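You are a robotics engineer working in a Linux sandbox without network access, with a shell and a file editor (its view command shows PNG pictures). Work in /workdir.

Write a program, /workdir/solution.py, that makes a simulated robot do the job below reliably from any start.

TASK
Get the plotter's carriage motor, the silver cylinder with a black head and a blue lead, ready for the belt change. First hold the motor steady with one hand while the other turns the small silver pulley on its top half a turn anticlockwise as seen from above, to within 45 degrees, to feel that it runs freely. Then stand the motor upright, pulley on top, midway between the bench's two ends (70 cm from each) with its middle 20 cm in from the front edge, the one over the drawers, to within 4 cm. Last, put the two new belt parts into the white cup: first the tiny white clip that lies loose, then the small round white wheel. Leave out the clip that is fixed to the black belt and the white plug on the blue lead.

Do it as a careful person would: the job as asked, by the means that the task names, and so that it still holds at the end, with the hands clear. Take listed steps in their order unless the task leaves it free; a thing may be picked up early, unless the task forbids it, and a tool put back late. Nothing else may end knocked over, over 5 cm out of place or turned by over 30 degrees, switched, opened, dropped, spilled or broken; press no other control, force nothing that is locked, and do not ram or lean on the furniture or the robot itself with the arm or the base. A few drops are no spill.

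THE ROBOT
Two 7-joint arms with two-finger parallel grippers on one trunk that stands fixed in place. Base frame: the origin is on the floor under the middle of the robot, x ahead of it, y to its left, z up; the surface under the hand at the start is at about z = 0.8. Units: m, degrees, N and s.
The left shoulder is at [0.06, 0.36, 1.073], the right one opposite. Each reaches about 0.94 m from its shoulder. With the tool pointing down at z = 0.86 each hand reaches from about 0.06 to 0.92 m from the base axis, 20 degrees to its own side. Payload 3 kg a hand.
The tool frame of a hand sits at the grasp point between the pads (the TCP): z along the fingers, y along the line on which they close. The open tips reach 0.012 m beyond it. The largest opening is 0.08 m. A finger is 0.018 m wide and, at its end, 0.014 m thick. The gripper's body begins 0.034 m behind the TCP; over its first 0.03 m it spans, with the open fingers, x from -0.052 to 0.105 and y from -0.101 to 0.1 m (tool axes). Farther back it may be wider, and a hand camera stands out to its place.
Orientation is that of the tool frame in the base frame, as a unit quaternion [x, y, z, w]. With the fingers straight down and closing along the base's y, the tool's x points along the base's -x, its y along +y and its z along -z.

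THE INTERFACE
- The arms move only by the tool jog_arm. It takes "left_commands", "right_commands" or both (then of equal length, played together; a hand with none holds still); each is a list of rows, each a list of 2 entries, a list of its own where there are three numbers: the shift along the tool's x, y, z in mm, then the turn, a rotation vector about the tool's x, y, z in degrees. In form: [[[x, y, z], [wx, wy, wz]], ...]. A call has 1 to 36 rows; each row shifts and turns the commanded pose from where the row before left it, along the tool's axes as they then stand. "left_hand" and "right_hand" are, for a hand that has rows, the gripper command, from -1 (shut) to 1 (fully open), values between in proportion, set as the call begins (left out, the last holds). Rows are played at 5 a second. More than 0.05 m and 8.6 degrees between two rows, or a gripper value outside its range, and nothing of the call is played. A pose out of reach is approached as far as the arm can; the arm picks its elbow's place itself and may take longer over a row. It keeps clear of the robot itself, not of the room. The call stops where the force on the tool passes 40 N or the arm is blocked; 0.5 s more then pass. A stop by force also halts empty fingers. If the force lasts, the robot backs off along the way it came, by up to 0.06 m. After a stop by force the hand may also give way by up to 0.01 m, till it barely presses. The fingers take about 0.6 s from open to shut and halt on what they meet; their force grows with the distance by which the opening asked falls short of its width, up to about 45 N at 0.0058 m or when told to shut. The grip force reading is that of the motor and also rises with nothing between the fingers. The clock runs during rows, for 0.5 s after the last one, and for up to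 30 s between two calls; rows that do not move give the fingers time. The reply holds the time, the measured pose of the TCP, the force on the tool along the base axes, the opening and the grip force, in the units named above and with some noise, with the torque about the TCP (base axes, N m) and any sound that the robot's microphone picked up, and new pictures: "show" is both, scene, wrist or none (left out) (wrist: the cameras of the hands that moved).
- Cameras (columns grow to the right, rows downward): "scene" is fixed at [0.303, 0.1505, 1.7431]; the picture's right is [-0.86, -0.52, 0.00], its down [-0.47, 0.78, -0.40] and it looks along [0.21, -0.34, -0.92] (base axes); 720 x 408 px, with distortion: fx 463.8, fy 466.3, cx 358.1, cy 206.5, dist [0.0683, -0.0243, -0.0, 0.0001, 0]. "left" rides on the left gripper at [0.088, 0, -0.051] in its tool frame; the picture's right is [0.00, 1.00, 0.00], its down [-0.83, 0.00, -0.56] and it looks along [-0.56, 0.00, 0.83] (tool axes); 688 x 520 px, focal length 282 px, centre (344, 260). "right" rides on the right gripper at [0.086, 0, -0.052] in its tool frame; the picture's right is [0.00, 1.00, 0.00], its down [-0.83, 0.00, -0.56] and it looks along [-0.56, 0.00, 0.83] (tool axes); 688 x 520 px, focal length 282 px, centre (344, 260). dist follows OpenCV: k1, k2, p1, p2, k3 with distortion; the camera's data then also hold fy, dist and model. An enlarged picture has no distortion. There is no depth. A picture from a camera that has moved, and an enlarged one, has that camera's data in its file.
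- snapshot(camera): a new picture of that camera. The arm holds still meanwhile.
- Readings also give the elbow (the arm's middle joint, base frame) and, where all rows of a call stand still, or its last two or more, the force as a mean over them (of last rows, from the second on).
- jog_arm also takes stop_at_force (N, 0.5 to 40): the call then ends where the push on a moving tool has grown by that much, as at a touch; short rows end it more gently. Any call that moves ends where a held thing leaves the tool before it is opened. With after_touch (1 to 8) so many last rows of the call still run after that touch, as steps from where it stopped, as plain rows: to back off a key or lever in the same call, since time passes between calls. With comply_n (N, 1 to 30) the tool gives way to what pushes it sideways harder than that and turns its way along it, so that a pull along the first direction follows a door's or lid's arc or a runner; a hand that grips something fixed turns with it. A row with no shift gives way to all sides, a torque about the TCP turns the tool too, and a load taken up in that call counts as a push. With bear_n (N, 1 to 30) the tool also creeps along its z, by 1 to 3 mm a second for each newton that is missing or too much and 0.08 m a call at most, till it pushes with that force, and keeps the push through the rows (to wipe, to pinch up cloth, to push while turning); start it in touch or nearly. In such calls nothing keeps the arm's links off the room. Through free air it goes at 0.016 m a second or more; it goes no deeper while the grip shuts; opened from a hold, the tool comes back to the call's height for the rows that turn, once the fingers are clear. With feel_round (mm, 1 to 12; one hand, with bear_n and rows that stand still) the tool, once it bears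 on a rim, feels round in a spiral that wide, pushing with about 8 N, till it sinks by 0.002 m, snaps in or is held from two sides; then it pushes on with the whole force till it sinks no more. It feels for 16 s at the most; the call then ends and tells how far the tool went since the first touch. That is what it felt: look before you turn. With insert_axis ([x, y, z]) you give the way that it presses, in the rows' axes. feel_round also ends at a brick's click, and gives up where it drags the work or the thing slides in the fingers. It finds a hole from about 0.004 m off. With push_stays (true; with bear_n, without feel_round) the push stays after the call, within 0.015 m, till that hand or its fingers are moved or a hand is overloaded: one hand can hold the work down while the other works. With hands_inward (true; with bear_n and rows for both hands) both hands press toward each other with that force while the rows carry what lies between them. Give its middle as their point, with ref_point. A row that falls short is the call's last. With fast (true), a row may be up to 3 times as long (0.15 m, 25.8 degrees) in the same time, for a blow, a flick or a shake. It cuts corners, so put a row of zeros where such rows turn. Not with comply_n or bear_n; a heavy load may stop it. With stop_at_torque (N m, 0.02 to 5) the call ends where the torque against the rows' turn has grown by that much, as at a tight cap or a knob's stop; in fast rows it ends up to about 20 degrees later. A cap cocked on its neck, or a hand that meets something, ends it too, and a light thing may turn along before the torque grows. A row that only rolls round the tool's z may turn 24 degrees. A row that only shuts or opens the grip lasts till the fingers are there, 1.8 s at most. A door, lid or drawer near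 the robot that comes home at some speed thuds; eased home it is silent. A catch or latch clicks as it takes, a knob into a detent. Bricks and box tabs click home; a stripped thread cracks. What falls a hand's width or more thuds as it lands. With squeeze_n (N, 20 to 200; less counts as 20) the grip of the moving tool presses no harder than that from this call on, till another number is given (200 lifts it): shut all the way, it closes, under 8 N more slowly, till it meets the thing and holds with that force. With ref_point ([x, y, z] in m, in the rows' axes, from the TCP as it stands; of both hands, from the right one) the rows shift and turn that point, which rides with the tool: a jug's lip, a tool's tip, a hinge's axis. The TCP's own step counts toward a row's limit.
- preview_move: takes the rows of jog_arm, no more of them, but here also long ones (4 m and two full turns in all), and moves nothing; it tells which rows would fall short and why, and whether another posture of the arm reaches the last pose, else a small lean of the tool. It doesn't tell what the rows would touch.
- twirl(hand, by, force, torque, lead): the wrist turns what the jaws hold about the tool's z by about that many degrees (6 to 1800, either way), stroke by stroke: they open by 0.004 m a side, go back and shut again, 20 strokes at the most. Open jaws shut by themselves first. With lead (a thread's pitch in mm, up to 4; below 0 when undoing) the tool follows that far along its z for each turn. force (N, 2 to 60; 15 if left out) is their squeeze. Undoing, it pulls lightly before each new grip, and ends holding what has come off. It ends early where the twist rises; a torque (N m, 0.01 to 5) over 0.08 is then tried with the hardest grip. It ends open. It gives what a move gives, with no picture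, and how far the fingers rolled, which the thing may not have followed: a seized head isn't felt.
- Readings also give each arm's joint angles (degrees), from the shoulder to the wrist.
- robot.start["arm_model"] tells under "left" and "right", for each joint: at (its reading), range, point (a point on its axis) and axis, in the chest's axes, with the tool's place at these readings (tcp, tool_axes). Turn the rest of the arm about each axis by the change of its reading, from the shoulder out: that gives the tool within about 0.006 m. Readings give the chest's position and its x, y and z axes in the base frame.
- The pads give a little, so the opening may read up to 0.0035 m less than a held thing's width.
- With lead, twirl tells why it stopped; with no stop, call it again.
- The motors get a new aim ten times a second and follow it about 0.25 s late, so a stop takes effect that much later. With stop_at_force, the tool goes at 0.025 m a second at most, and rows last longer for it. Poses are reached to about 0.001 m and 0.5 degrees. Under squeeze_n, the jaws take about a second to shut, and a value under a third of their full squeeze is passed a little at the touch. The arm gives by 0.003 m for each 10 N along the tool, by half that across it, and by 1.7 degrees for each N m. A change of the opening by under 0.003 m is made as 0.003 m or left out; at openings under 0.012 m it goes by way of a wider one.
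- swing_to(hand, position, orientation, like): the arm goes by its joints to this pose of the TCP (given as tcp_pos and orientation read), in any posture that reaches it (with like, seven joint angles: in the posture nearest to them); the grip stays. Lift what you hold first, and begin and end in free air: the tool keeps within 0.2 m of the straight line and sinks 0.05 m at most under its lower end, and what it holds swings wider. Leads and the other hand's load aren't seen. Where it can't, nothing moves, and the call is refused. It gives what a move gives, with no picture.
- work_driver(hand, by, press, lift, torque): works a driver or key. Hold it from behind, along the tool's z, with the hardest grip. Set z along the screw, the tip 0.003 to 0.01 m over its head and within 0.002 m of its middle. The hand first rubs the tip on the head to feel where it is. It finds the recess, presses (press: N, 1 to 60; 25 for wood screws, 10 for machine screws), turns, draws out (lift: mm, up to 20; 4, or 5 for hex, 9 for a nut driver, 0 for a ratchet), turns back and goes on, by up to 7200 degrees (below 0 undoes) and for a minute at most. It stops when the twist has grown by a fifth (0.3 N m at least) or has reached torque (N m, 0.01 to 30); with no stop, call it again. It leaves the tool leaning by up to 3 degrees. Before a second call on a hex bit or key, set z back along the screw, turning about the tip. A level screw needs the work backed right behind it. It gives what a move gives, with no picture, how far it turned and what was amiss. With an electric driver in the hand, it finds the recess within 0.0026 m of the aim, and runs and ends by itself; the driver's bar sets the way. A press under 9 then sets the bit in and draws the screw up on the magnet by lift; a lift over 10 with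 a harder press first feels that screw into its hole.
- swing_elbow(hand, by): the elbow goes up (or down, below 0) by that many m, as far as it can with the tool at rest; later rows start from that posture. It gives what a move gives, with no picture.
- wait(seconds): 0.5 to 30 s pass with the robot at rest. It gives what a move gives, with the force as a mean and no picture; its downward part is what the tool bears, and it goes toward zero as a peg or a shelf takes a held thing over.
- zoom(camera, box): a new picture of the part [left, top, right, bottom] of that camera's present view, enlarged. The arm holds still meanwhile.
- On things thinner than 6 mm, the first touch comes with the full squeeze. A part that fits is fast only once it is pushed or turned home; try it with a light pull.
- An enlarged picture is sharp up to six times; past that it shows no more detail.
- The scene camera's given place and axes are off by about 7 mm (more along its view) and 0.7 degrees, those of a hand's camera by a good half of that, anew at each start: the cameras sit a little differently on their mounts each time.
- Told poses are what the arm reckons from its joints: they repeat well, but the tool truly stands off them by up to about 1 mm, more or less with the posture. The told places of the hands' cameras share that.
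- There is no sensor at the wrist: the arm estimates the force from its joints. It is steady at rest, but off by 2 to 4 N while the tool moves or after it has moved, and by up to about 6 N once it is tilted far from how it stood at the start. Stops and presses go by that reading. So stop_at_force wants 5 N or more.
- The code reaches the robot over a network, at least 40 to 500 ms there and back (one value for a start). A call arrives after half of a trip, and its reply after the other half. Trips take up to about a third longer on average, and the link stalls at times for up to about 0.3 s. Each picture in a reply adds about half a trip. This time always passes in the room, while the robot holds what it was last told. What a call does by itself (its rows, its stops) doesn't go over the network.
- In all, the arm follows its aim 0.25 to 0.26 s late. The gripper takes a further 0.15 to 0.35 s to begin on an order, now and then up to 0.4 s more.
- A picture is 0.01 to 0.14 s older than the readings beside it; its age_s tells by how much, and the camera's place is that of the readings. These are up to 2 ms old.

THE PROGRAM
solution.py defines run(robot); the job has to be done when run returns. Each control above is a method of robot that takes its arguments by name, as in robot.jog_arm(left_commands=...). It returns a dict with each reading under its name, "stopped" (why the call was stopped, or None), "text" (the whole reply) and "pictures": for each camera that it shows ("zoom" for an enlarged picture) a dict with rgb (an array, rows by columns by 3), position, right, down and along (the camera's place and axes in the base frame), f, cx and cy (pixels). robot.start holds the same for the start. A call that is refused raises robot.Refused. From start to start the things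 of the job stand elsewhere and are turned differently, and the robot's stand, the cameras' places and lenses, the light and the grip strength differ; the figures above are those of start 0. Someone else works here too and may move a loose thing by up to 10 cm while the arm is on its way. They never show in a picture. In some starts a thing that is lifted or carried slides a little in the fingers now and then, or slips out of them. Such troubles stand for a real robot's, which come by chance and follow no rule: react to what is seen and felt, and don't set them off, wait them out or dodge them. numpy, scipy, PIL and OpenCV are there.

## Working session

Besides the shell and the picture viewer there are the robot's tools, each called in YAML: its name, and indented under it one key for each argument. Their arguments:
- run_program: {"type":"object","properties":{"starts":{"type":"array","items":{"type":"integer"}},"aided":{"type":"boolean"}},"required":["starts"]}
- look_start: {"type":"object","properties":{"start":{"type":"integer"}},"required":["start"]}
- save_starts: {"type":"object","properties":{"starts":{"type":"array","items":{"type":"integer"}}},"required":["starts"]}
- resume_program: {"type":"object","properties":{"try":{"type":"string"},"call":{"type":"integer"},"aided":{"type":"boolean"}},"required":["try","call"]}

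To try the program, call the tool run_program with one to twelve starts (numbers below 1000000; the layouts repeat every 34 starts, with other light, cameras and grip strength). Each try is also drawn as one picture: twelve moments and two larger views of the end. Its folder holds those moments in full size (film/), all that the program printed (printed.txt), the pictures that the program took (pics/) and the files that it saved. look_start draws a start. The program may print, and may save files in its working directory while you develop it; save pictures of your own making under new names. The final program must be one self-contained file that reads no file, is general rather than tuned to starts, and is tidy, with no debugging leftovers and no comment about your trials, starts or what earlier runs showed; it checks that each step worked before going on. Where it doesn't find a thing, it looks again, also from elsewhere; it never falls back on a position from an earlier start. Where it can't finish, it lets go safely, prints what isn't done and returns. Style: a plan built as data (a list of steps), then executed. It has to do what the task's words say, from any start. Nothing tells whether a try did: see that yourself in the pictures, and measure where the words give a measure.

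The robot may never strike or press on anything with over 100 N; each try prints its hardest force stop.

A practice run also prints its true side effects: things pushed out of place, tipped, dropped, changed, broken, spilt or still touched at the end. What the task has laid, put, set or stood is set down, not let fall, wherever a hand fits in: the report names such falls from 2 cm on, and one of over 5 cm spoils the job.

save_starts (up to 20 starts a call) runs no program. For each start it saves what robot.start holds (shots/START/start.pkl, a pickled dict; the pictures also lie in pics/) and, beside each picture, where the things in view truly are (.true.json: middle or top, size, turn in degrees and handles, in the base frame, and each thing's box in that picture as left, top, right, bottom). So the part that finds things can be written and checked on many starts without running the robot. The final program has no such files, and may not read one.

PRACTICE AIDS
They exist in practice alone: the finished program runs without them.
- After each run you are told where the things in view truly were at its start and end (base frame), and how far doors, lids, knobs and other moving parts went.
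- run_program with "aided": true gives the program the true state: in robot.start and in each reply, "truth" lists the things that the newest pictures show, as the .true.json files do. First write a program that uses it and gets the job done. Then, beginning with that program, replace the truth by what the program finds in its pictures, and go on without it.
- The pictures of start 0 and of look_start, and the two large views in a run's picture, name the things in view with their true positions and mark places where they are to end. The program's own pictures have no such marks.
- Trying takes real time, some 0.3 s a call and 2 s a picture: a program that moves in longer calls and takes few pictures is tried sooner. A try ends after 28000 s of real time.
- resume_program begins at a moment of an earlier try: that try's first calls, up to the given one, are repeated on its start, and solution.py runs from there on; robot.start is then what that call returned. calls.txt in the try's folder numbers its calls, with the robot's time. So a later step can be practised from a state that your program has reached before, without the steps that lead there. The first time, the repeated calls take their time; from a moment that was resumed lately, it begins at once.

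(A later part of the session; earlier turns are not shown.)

run_program:
  starts: [41,44,45,47,49,51,53,55]
  aided: true

```text
start 41: the program ran to its end; ended at 304 s after 220 calls; force stops 0; side effects: none; picture: runs/011_start41/film.png
truly, at the start (base frame, m): carriage motor middle [0.646, -0.094, 0.859], turned -95.0 degrees; motor pulley middle [0.633, -0.082, 0.92], turned to -0.0 degrees (shut 0.0, open 360.0); service bench top [0.67, -0.08, 0.8], turned -90.0 degrees; spare belt clip middle [0.622, -0.3, 0.81], turned 166.0 degrees; rinsing cup middle [0.474, -0.198, 0.828], turned 80.0 degrees; spare idler pulley middle [0.564, 0.209, 0.807], turned 21.0 degrees; left mount screw middle [0.629, -0.06, 0.908], turned -95.0 degrees; motor lead plug middle [0.504, 0.055, 0.806], turned 84.0 degrees; star screwdriver middle [0.484, -0.5, 0.813], turned -90.0 degrees; rear mount screw middle [0.665, -0.071, 0.908], turned -95.0 degrees; sponge middle [0.685, 0.2, 0.816]; right mount screw middle [0.638, -0.101, 0.908], turned -95.0 degrees; motor lead middle [0.621, 0.023, 0.803]; tension spring middle [0.683, -0.111, 0.912], turned -95.0 degrees; felt oiler middle [0.628, -0.555, 0.807], turned -87.0 degrees; foam swab middle [0.548, -0.583, 0.806], turned -90.0 degrees
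truly, at the end (base frame, m): carriage motor middle [0.646, -0.094, 0.859], turned -95.0 degrees; motor pulley middle [0.633, -0.082, 0.92], turned to -0.0 degrees (shut 0.0, open 360.0); service bench top [0.67, -0.08, 0.8], turned -90.0 degrees; spare belt clip middle [0.625, -0.274, 0.81], turned -159.0 degrees; rinsing cup middle [0.474, -0.198, 0.828], turned 80.0 degrees; spare idler pulley middle [0.527, 0.322, 0.807], turned -107.0 degrees; sponge middle [0.685, 0.2, 0.816]; motor lead plug middle [0.504, 0.055, 0.806], turned 84.0 degrees; motor lead middle [0.621, 0.023, 0.803]; blue rag middle [0.727, 0.453, 0.803], its own corners [[0.617, 0.569, 0.803], [0.628, 0.333, 0.803], [0.829, 0.34, 0.803], [0.818, 0.576, 0.803]], 100% lying open; left mount screw middle [0.629, -0.06, 0.908], turned -95.0 degrees; volts dial middle [0.844, 0.205, 0.861], turned to 0.0 degrees (shut 0.0, open 240.0); rear mount screw middle [0.665, -0.071, 0.908], turned -95.0 degrees; star screwdriver middle [0.484, -0.5, 0.813], turned -90.0 degrees; right mount screw middle [0.638, -0.101, 0.908], turned -95.0 degrees; motor tester middle [0.865, 0.2, 0.829], turned -90.0 degrees
truly, parts that move: motor pulley turns from 0 (shut) to 360 (open) degrees: -0 at the start, -0 to -0 on the way, -0 at the end; volts dial turns from 0 (shut) to 240 (open) degrees: 0 at the start, 0 to 0 on the way, 0 at the end; tester power switch turns from -12 (shut) to 12 (open) degrees: -12 at the start, -12 to -12 on the way, -12 at the end; middle bench drawer slides from 0 (shut) to 330 (open) mm: 0 at the start, 0 to 0 on the way, 0 at the end
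wheel the wheel is no longer where it was
clock 303 calls 221 real 551

start 44: the program ran to its end; ended at 679 s after 589 calls; force stops 0; side effects: none; picture: runs/011_start44/film.png
truly, at the start (base frame, m): carriage motor middle [0.598, -0.066, 0.859], turned -90.0 degrees; motor pulley middle [0.583, -0.056, 0.92], turned to -0.0 degrees (shut 0.0, open 360.0); service bench top [0.62, -0.03, 0.8], turned -90.0 degrees; spare belt clip middle [0.486, -0.308, 0.81], turned -172.0 degrees; rinsing cup middle [0.568, -0.308, 0.828], turned 79.0 degrees; spare idler pulley middle [0.481, 0.14, 0.807], turned 112.0 degrees; left mount screw middle [0.577, -0.034, 0.908], turned -90.0 degrees; rear mount screw middle [0.614, -0.042, 0.908], turned -90.0 degrees; right mount screw middle [0.59, -0.074, 0.908], turned -90.0 degrees; tension spring middle [0.636, -0.079, 0.912], turned -90.0 degrees; motor lead middle [0.561, 0.048, 0.803]; star screwdriver middle [0.434, -0.45, 0.813], turned -90.0 degrees; sponge middle [0.635, 0.25, 0.816]; motor lead plug middle [0.442, 0.069, 0.806], turned 90.0 degrees; volts dial middle [0.794, 0.255, 0.861], turned to 0.0 degrees (shut 0.0, open 240.0); felt oiler middle [0.578, -0.505, 0.807], turned -87.0 degrees
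truly, at the end (base frame, m): carriage motor middle [0.598, -0.066, 0.859], turned -90.0 degrees; motor pulley middle [0.583, -0.056, 0.92], turned to -0.0 degrees (shut 0.0, open 360.0); service bench top [0.62, -0.03, 0.8], turned -90.0 degrees; spare belt clip middle [0.527, -0.277, 0.804], turned 51.0 degrees; rinsing cup middle [0.568, -0.308, 0.828], turned 79.0 degrees; spare idler pulley middle [0.311, 0.105, 0.81], turned 134.0 degrees; cover screw middle [0.47, -0.653, 0.807], turned -135.0 degrees; steel parts dish middle [0.48, -0.65, 0.813], turned -90.0 degrees; cover screw middle [0.489, -0.628, 0.807], turned -130.0 degrees; cover screw middle [0.49, -0.669, 0.807], turned 100.0 degrees; foam swab middle [0.498, -0.533, 0.806], turned -90.0 degrees; star screwdriver middle [0.434, -0.45, 0.813], turned -90.0 degrees; felt oiler middle [0.578, -0.505, 0.807], turned -87.0 degrees; new belt clip middle [0.77, -0.666, 0.81], turned -90.0 degrees; new drive belt middle [0.761, -0.544, 0.804]
truly, parts that move: motor pulley turns from 0 (shut) to 360 (open) degrees: -0 at the start, -0 to -0 on the way, -0 at the end; volts dial turns from 0 (shut) to 240 (open) degrees: 0 at the start, 0 to 0 on the way, 0 at the end; tester power switch turns from -12 (shut) to 12 (open) degrees: -12 at the start, -12 to -12 on the way, -12 at the end; middle bench drawer slides from 0 (shut) to 330 (open) mm: 0 at the start, 0 to 0 on the way, 0 at the end; right bench drawer slides from 0 (shut) to 330 (open) mm: 0 at the start, 0 to 0 on the way, 0 at the end
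clip the fingers did not close on the clip
clip not found
clock 679 calls 590 real 1286

start 45: the program ran to its end; ended at 607 s after 545 calls; force stops 0; side effects: spare idler is still touched; picture: runs/011_start45/film.png
truly, at the start (base frame, m): carriage motor middle [0.647, -0.016, 0.859], turned -90.0 degrees; motor pulley middle [0.633, -0.006, 0.92], turned to -0.0 degrees (shut 0.0, open 360.0); service bench top [0.67, 0.02, 0.8], turned -90.0 degrees; spare belt clip middle [0.593, -0.182, 0.81], turned 162.0 degrees; rinsing cup middle [0.754, -0.126, 0.828], turned -163.0 degrees; spare idler pulley middle [0.557, 0.166, 0.807], turned -35.0 degrees; left mount screw middle [0.627, 0.016, 0.908], turned -90.0 degrees; rear mount screw middle [0.664, 0.008, 0.908], turned -90.0 degrees; right mount screw middle [0.64, -0.024, 0.908], turned -90.0 degrees; tension spring middle [0.686, -0.03, 0.912], turned -90.0 degrees; motor lead middle [0.611, 0.098, 0.803]; motor lead plug middle [0.492, 0.119, 0.806], turned 90.0 degrees; sponge middle [0.685, 0.3, 0.816]; star screwdriver middle [0.484, -0.4, 0.813], turned -90.0 degrees; volts dial middle [0.844, 0.305, 0.861], turned to 0.0 degrees (shut 0.0, open 240.0); felt oiler middle [0.628, -0.455, 0.807], turned -87.0 degrees
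truly, at the end (base frame, m): carriage motor middle [0.647, -0.016, 0.859], turned -90.0 degrees; motor pulley middle [0.633, -0.006, 0.92], turned to -0.0 degrees (shut 0.0, open 360.0); service bench top [0.67, 0.02, 0.8], turned -90.0 degrees; spare belt clip middle [0.706, -0.105, 0.808], turned 93.0 degrees; rinsing cup middle [0.754, -0.126, 0.828], turned -163.0 degrees; spare idler pulley middle [0.524, 0.168, 0.882], turned -37.0 degrees; motor lead plug middle [0.492, 0.119, 0.806], turned 90.0 degrees; motor lead middle [0.611, 0.098, 0.803]; plotter mains plug middle [1.012, 0.5, 0.937], turned -90.0 degrees; tester power switch middle [0.839, 0.361, 0.855], turned to -12.0 degrees (shut -12.0, open 12.0); volts dial middle [0.844, 0.305, 0.861], turned to 0.0 degrees (shut 0.0, open 240.0); left mount screw middle [0.627, 0.016, 0.908], turned -90.0 degrees; motor tester middle [0.865, 0.3, 0.829], turned -90.0 degrees; motor tester cord middle [0.917, 0.499, 0.808]; rear mount screw middle [0.664, 0.008, 0.908], turned -90.0 degrees; sponge middle [0.685, 0.3, 0.816]
truly, parts that move: motor pulley turns from 0 (shut) to 360 (open) degrees: -0 at the start, -0 to -0 on the way, -0 at the end; volts dial turns from 0 (shut) to 240 (open) degrees: 0 at the start, 0 to 0 on the way, 0 at the end; tester power switch turns from -12 (shut) to 12 (open) degrees: -12 at the start, -12 to -12 on the way, -12 at the end; middle bench drawer slides from 0 (shut) to 330 (open) mm: 0 at the start, 0 to 0 on the way, 0 at the end; right bench drawer slides from 0 (shut) to 330 (open) mm: 0 at the start, 0 to 0 on the way, 0 at the end; left bench drawer slides from 0 (shut) to 330 (open) mm: 0 at the start, 0 to 0 on the way, 0 at the end
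clip not found
wheel the right hand fell short of its aim
wheel not found
clock 607 calls 546 real 1229

start 47: the program ran to its end; ended at 425 s after 347 calls; force stops 0; side effects: none; picture: runs/011_start47/film.png
truly, at the start (base frame, m): carriage motor middle [0.591, 0.005, 0.859], turned -88.0 degrees; motor pulley middle [0.576, 0.014, 0.92], turned to -0.0 degrees (shut 0.0, open 360.0); service bench top [0.62, -0.03, 0.8], turned -90.0 degrees; spare belt clip middle [0.579, -0.35, 0.81], turned -34.0 degrees; rinsing cup middle [0.573, -0.256, 0.828], turned -115.0 degrees; spare idler pulley middle [0.488, 0.084, 0.807], turned -47.0 degrees; left mount screw middle [0.569, 0.036, 0.908], turned -88.0 degrees; rear mount screw middle [0.607, 0.029, 0.908], turned -88.0 degrees; right mount screw middle [0.584, -0.004, 0.908], turned -88.0 degrees; tension spring middle [0.63, -0.007, 0.912], turned -88.0 degrees; star screwdriver middle [0.434, -0.45, 0.813], turned -90.0 degrees; motor lead middle [0.551, 0.117, 0.803]; motor lead plug middle [0.431, 0.134, 0.806], turned 92.0 degrees; felt oiler middle [0.578, -0.505, 0.807], turned -87.0 degrees; sponge middle [0.635, 0.25, 0.816]; foam swab middle [0.497, -0.533, 0.806], turned -90.0 degrees
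truly, at the end (base frame, m): carriage motor middle [0.591, 0.005, 0.859], turned -88.0 degrees; motor pulley middle [0.576, 0.014, 0.92], turned to -0.0 degrees (shut 0.0, open 360.0); service bench top [0.62, -0.03, 0.8], turned -90.0 degrees; spare belt clip middle [0.602, -0.305, 0.804], turned 157.0 degrees; rinsing cup middle [0.573, -0.255, 0.828], turned -115.0 degrees; spare idler pulley middle [0.459, 0.155, 0.807], turned -44.0 degrees; left mount screw middle [0.569, 0.036, 0.908], turned -88.0 degrees; rear mount screw middle [0.607, 0.029, 0.908], turned -88.0 degrees; right mount screw middle [0.584, -0.004, 0.908], turned -88.0 degrees; motor lead middle [0.551, 0.117, 0.803]; motor lead plug middle [0.431, 0.134, 0.806], turned 92.0 degrees; tension spring middle [0.63, -0.007, 0.912], turned -88.0 degrees; sponge middle [0.635, 0.25, 0.816]; volts dial middle [0.794, 0.255, 0.861], turned to 0.0 degrees (shut 0.0, open 240.0); tester power switch middle [0.789, 0.311, 0.855], turned to -12.0 degrees (shut -12.0, open 12.0); motor tester middle [0.815, 0.25, 0.829], turned -90.0 degrees
truly, parts that move: motor pulley turns from 0 (shut) to 360 (open) degrees: -0 at the start, -0 to -0 on the way, -0 at the end; volts dial turns from 0 (shut) to 240 (open) degrees: 0 at the start, 0 to 0 on the way, 0 at the end; tester power switch turns from -12 (shut) to 12 (open) degrees: -12 at the start, -12 to -12 on the way, -12 at the end; middle bench drawer slides from 0 (shut) to 330 (open) mm: 0 at the start, 0 to 0 on the way, 0 at the end; right bench drawer slides from 0 (shut) to 330 (open) mm: 0 at the start, 0 to 0 on the way, 0 at the end
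clip not found
clock 425 calls 348 real 820

start 49: the program ran to its end; ended at 263 s after 215 calls; force stops 0; side effects: none; picture: runs/011_start49/film.png
truly, at the start (base frame, m): carriage motor middle [0.598, -0.066, 0.859], turned -90.0 degrees; motor pulley middle [0.583, -0.056, 0.92], turned to -0.0 degrees (shut 0.0, open 360.0); service bench top [0.62, -0.03, 0.8], turned -90.0 degrees; spare belt clip middle [0.662, -0.14, 0.81], turned 164.0 degrees; rinsing cup middle [0.435, -0.209, 0.828], turned -96.0 degrees; spare idler pulley middle [0.497, 0.215, 0.807], turned 123.0 degrees; sponge middle [0.635, 0.25, 0.816]; volts dial middle [0.794, 0.255, 0.861], turned to 0.0 degrees (shut 0.0, open 240.0); left mount screw middle [0.577, -0.034, 0.908], turned -90.0 degrees; right mount screw middle [0.59, -0.074, 0.908], turned -90.0 degrees; tester power switch middle [0.789, 0.311, 0.855], turned to -12.0 degrees (shut -12.0, open 12.0); tension spring middle [0.636, -0.079, 0.912], turned -90.0 degrees; rear mount screw middle [0.614, -0.042, 0.908], turned -90.0 degrees; motor lead middle [0.561, 0.048, 0.803]; motor lead plug middle [0.442, 0.069, 0.806], turned 90.0 degrees; motor tester middle [0.815, 0.25, 0.829], turned -90.0 degrees
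truly, at the end (base frame, m): carriage motor middle [0.598, -0.066, 0.859], turned -90.0 degrees; motor pulley middle [0.583, -0.056, 0.92], turned to -0.0 degrees (shut 0.0, open 360.0); service bench top [0.62, -0.03, 0.8], turned -90.0 degrees; spare belt clip middle [0.575, -0.239, 0.804], turned 21.0 degrees; rinsing cup middle [0.435, -0.209, 0.828], turned -96.0 degrees; spare idler pulley middle [0.473, 0.194, 0.807], turned 86.0 degrees; motor lead plug middle [0.442, 0.069, 0.806], turned 90.0 degrees; left mount screw middle [0.577, -0.034, 0.908], turned -90.0 degrees; motor lead middle [0.561, 0.048, 0.803]; sponge middle [0.635, 0.25, 0.816]; tension spring middle [0.636, -0.079, 0.912], turned -90.0 degrees; middle bench drawer middle [0.46, -0.03, 0.691], slid to 0.0 (shut 0.0, open 0.33); star screwdriver middle [0.434, -0.45, 0.813], turned -90.0 degrees; foam swab middle [0.498, -0.533, 0.806], turned -90.0 degrees; cover screw middle [0.47, -0.653, 0.807], turned -135.0 degrees; cover screw middle [0.489, -0.628, 0.807], turned -130.0 degrees
truly, parts that move: motor pulley turns from 0 (shut) to 360 (open) degrees: -0 at the start, -0 to -0 on the way, -0 at the end; volts dial turns from 0 (shut) to 240 (open) degrees: 0 at the start, 0 to 0 on the way, 0 at the end; tester power switch turns from -12 (shut) to 12 (open) degrees: -12 at the start, -12 to -12 on the way, -12 at the end; middle bench drawer slides from 0 (shut) to 330 (open) mm: 0 at the start, 0 to 0 on the way, 0 at the end
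clock 262 calls 216 real 525

start 51: the program ran to its end; ended at 378 s after 275 calls; force stops 0; side effects: spare idler is still touched; picture: runs/011_start51/film.png
truly, at the start (base frame, m): carriage motor middle [0.632, -0.031, 0.859], turned -120.0 degrees; motor pulley middle [0.624, -0.015, 0.92], turned to -0.0 degrees (shut 0.0, open 360.0); service bench top [0.67, -0.03, 0.8], turned -90.0 degrees; spare belt clip middle [0.492, -0.27, 0.81], turned 38.0 degrees; rinsing cup middle [0.67, -0.352, 0.828], turned -18.0 degrees; spare idler pulley middle [0.544, 0.269, 0.807], turned -168.0 degrees; left mount screw middle [0.63, 0.007, 0.908], turned -120.0 degrees; rear mount screw middle [0.658, -0.019, 0.908], turned -120.0 degrees; right mount screw middle [0.621, -0.034, 0.908], turned -120.0 degrees; tension spring middle [0.658, -0.062, 0.912], turned -120.0 degrees; sponge middle [0.685, 0.25, 0.816]; volts dial middle [0.844, 0.255, 0.861], turned to 0.0 degrees (shut 0.0, open 240.0); motor lead plug middle [0.566, 0.164, 0.806], turned 59.0 degrees; motor lead middle [0.658, 0.085, 0.803]; tester power switch middle [0.839, 0.311, 0.855], turned to -12.0 degrees (shut -12.0, open 12.0); motor tester middle [0.865, 0.25, 0.829], turned -90.0 degrees
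truly, at the end (base frame, m): carriage motor middle [0.632, -0.031, 0.859], turned -120.0 degrees; motor pulley middle [0.624, -0.015, 0.92], turned to -0.0 degrees (shut 0.0, open 360.0); service bench top [0.67, -0.03, 0.8], turned -90.0 degrees; spare belt clip middle [0.422, -0.212, 0.804], turned -25.0 degrees; rinsing cup middle [0.67, -0.352, 0.828], turned -18.0 degrees; spare idler pulley middle [0.491, 0.239, 0.879], turned -171.0 degrees; motor lead plug middle [0.566, 0.164, 0.806], turned 59.0 degrees; sponge middle [0.685, 0.25, 0.816]; motor lead middle [0.658, 0.085, 0.803]; left bench drawer middle [0.51, 0.391, 0.691], slid to 0.0 (shut 0.0, open 0.33); middle bench drawer middle [0.51, -0.03, 0.691], slid to 0.0 (shut 0.0, open 0.33); tension spring middle [0.658, -0.062, 0.912], turned -120.0 degrees; volts dial middle [0.844, 0.255, 0.861], turned to 0.0 degrees (shut 0.0, open 240.0); tester power switch middle [0.839, 0.311, 0.855], turned to -12.0 degrees (shut -12.0, open 12.0); blue rag middle [0.727, 0.503, 0.803], its own corners [[0.617, 0.619, 0.803], [0.628, 0.383, 0.803], [0.829, 0.39, 0.803], [0.818, 0.626, 0.803]], 100% lying open; motor tester middle [0.865, 0.25, 0.829], turned -90.0 degrees
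truly, parts that move: motor pulley turns from 0 (shut) to 360 (open) degrees: -0 at the start, -0 to -0 on the way, -0 at the end; volts dial turns from 0 (shut) to 240 (open) degrees: 0 at the start, 0 to 0 on the way, 0 at the end; tester power switch turns from -12 (shut) to 12 (open) degrees: -12 at the start, -12 to -12 on the way, -12 at the end; middle bench drawer slides from 0 (shut) to 330 (open) mm: 0 at the start, 0 to 0 on the way, 0 at the end; left bench drawer slides from 0 (shut) to 330 (open) mm: 0 at the start, 0 to 0 on the way, 0 at the end
wheel the right hand fell short of its aim
wheel not found
clock 377 calls 276 real 757

start 53: the program ran to its end; ended at 378 s after 228 calls; force stops 0; side effects: none; picture: runs/011_start53/film.png
truly, at the start (base frame, m): carriage motor middle [0.598, -0.066, 0.859], turned -90.0 degrees; motor pulley middle [0.583, -0.056, 0.92], turned to -0.0 degrees (shut 0.0, open 360.0); service bench top [0.62, -0.03, 0.8], turned -90.0 degrees; spare belt clip middle [0.446, -0.14, 0.81], turned 65.0 degrees; rinsing cup middle [0.489, -0.356, 0.828], turned 22.0 degrees; spare idler pulley middle [0.519, 0.154, 0.807], turned 44.0 degrees; volts dial middle [0.794, 0.255, 0.861], turned to 0.0 degrees (shut 0.0, open 240.0); star screwdriver middle [0.434, -0.45, 0.813], turned -90.0 degrees; rear mount screw middle [0.614, -0.042, 0.908], turned -90.0 degrees; left mount screw middle [0.577, -0.034, 0.908], turned -90.0 degrees; sponge middle [0.635, 0.25, 0.816]; tester power switch middle [0.789, 0.311, 0.855], turned to -12.0 degrees (shut -12.0, open 12.0); lid middle [0.935, 0.08, 0.943], turned -90.0 degrees; tension spring middle [0.636, -0.079, 0.912], turned -90.0 degrees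; felt oiler middle [0.578, -0.505, 0.807], turned -87.0 degrees; right mount screw middle [0.59, -0.074, 0.908], turned -90.0 degrees
truly, at the end (base frame, m): carriage motor middle [0.598, -0.066, 0.859], turned -90.0 degrees; motor pulley middle [0.583, -0.056, 0.92], turned to -0.0 degrees (shut 0.0, open 360.0); service bench top [0.62, -0.03, 0.8], turned -90.0 degrees; spare belt clip middle [0.558, -0.235, 0.81], turned 65.0 degrees; rinsing cup middle [0.489, -0.356, 0.828], turned 22.0 degrees; spare idler pulley middle [0.457, 0.205, 0.807], turned 9.0 degrees; sponge middle [0.635, 0.25, 0.816]; motor lead plug middle [0.442, 0.069, 0.806], turned 90.0 degrees; motor lead middle [0.561, 0.048, 0.803]; volts dial middle [0.794, 0.255, 0.861], turned to 0.0 degrees (shut 0.0, open 240.0); tension spring middle [0.636, -0.079, 0.912], turned -90.0 degrees; motor tester middle [0.815, 0.25, 0.829], turned -90.0 degrees; left bench drawer middle [0.46, 0.391, 0.691], slid to 0.0 (shut 0.0, open 0.33); star screwdriver middle [0.434, -0.45, 0.813], turned -90.0 degrees; foam swab middle [0.498, -0.533, 0.806], turned -90.0 degrees; cover screw middle [0.47, -0.653, 0.807], turned -135.0 degrees
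truly, parts that move: motor pulley turns from 0 (shut) to 360 (open) degrees: -0 at the start, -0 to -0 on the way, -0 at the end; volts dial turns from 0 (shut) to 240 (open) degrees: 0 at the start, 0 to 0 on the way, 0 at the end; tester power switch turns from -12 (shut) to 12 (open) degrees: -12 at the start, -12 to -12 on the way, -12 at the end; middle bench drawer slides from 0 (shut) to 330 (open) mm: 0 at the start, 0 to 0 on the way, 0 at the end; right bench drawer slides from 0 (shut) to 330 (open) mm: 0 at the start, 0 to 0 on the way, 0 at the end; left bench drawer slides from 0 (shut) to 330 (open) mm: 0 at the start, 0 to 0 on the way, 0 at the end
clock 376 calls 229 real 640

start 55: the program ran to its end; ended at 321 s after 211 calls; force stops 0; side effects: none; picture: runs/011_start55/film.png
truly, at the start (base frame, m): carriage motor middle [0.703, -0.063, 0.859], turned -95.0 degrees; motor pulley middle [0.69, -0.052, 0.92], turned to -0.0 degrees (shut 0.0, open 360.0); service bench top [0.72, -0.08, 0.8], turned -90.0 degrees; spare belt clip middle [0.674, -0.464, 0.81], turned 15.0 degrees; rinsing cup middle [0.601, -0.371, 0.828], turned -86.0 degrees; spare idler pulley middle [0.589, 0.024, 0.807], turned -175.0 degrees; star screwdriver middle [0.534, -0.5, 0.813], turned -90.0 degrees; foam swab middle [0.597, -0.583, 0.806], turned -90.0 degrees; felt oiler middle [0.678, -0.555, 0.807], turned -87.0 degrees; tension spring middle [0.74, -0.08, 0.912], turned -95.0 degrees
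truly, at the end (base frame, m): carriage motor middle [0.703, -0.063, 0.859], turned -95.0 degrees; motor pulley middle [0.69, -0.052, 0.92], turned to -0.0 degrees (shut 0.0, open 360.0); service bench top [0.72, -0.08, 0.8], turned -90.0 degrees; spare belt clip middle [0.626, -0.201, 0.804], turned 148.0 degrees; rinsing cup middle [0.601, -0.371, 0.828], turned -86.0 degrees; spare idler pulley middle [0.456, 0.094, 0.807], turned -74.0 degrees; motor lead plug middle [0.561, 0.086, 0.806], turned 84.0 degrees; right mount screw middle [0.695, -0.07, 0.908], turned -95.0 degrees; motor lead middle [0.678, 0.054, 0.803]; tension spring middle [0.74, -0.08, 0.912], turned -95.0 degrees; sponge middle [0.735, 0.2, 0.816]; middle bench drawer middle [0.56, -0.08, 0.691], slid to 0.0 (shut 0.0, open 0.33); volts dial middle [0.894, 0.205, 0.861], turned to 0.0 degrees (shut 0.0, open 240.0)
truly, parts that move: motor pulley turns from 0 (shut) to 360 (open) degrees: -0 at the start, -0 to -0 on the way, -0 at the end; tester power switch turns from -12 (shut) to 12 (open) degrees: -12 at the start, -12 to -12 on the way, -12 at the end; volts dial turns from 0 (shut) to 240 (open) degrees: 0 at the start, 0 to 0 on the way, 0 at the end; left bench drawer slides from 0 (shut) to 330 (open) mm: 0 at the start, 0 to 0 on the way, 0 at the end; middle bench drawer slides from 0 (shut) to 330 (open) mm: 0 at the start, 0 to 0 on the way, 0 at the end
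clip the fingers did not close on the clip
clock 320 calls 212 real 605
```

```bash
cd /workdir && ls src dev runs | head -100 && wc -l src/*.py && cat src/build.sh
```

```text
dev:
ba.pkl
ba.py
base.py
col.py
cz.pkl
ds.py
ed.py
ex1.py
ex2.py
ex3.py
ex4.py
head.py
kin.py
lg.py
m.png
m0.png
m1.png
m2.png
mont.py
p1.py
p2.py
p3.py
p4.py
p5.py
p6.py
p7.py
p8.py
pad.pkl
pad.py
pad2.py
pad3.py
pk.py
pz.pkl
q1.py
q2.py
q3.py
q4.py
q5.py
q6.py
q7.py
sh.py
t1.py
t2.py
t3.py
t4.py
t5.py
tab.py
tab2.py
tv.py
x1.py
x2.py

runs:
003_start0
004_start0
005_start0
006_start1
006_start12
006_start16
006_start2
006_start20
006_start24
006_start5
006_start6
006_start8
006_start9
007_start0
007_start1
007_start3
007_start4
008_start12
008_start14
008_start16
008_start18
008_start2
008_start20
008_start23
008_start24
008_start5
008_start6
008_start8
008_start9
009_start12
009_start18
009_start2
009_start20
010_start12
010_start14
010_start16
010_start2
010_start20
010_start23
010_start24
010_start29
010_start5
010_start6
010_start8
010_start9
011_start41
   191 src/a_shapes.py
   333 src/b_vision.py
   224 src/c_arm.py
  1389 src/clean.py
   155 src/d_plan.py
   486 src/e_job.py
    65 src/z_dev.py
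  2843 total
#!/bin/bash
cd /workdir/src
cat a_shapes.py b_vision.py c_arm.py d_plan.py e_job.py > clean.py
if [ "$1" = final ]; then cp clean.py ../solution.py; else cat clean.py z_dev.py > ../solution.py; fi
python3 -c "import ast;ast.parse(open('/workdir/solution.py').read())" && wc -l ../solution.py
```

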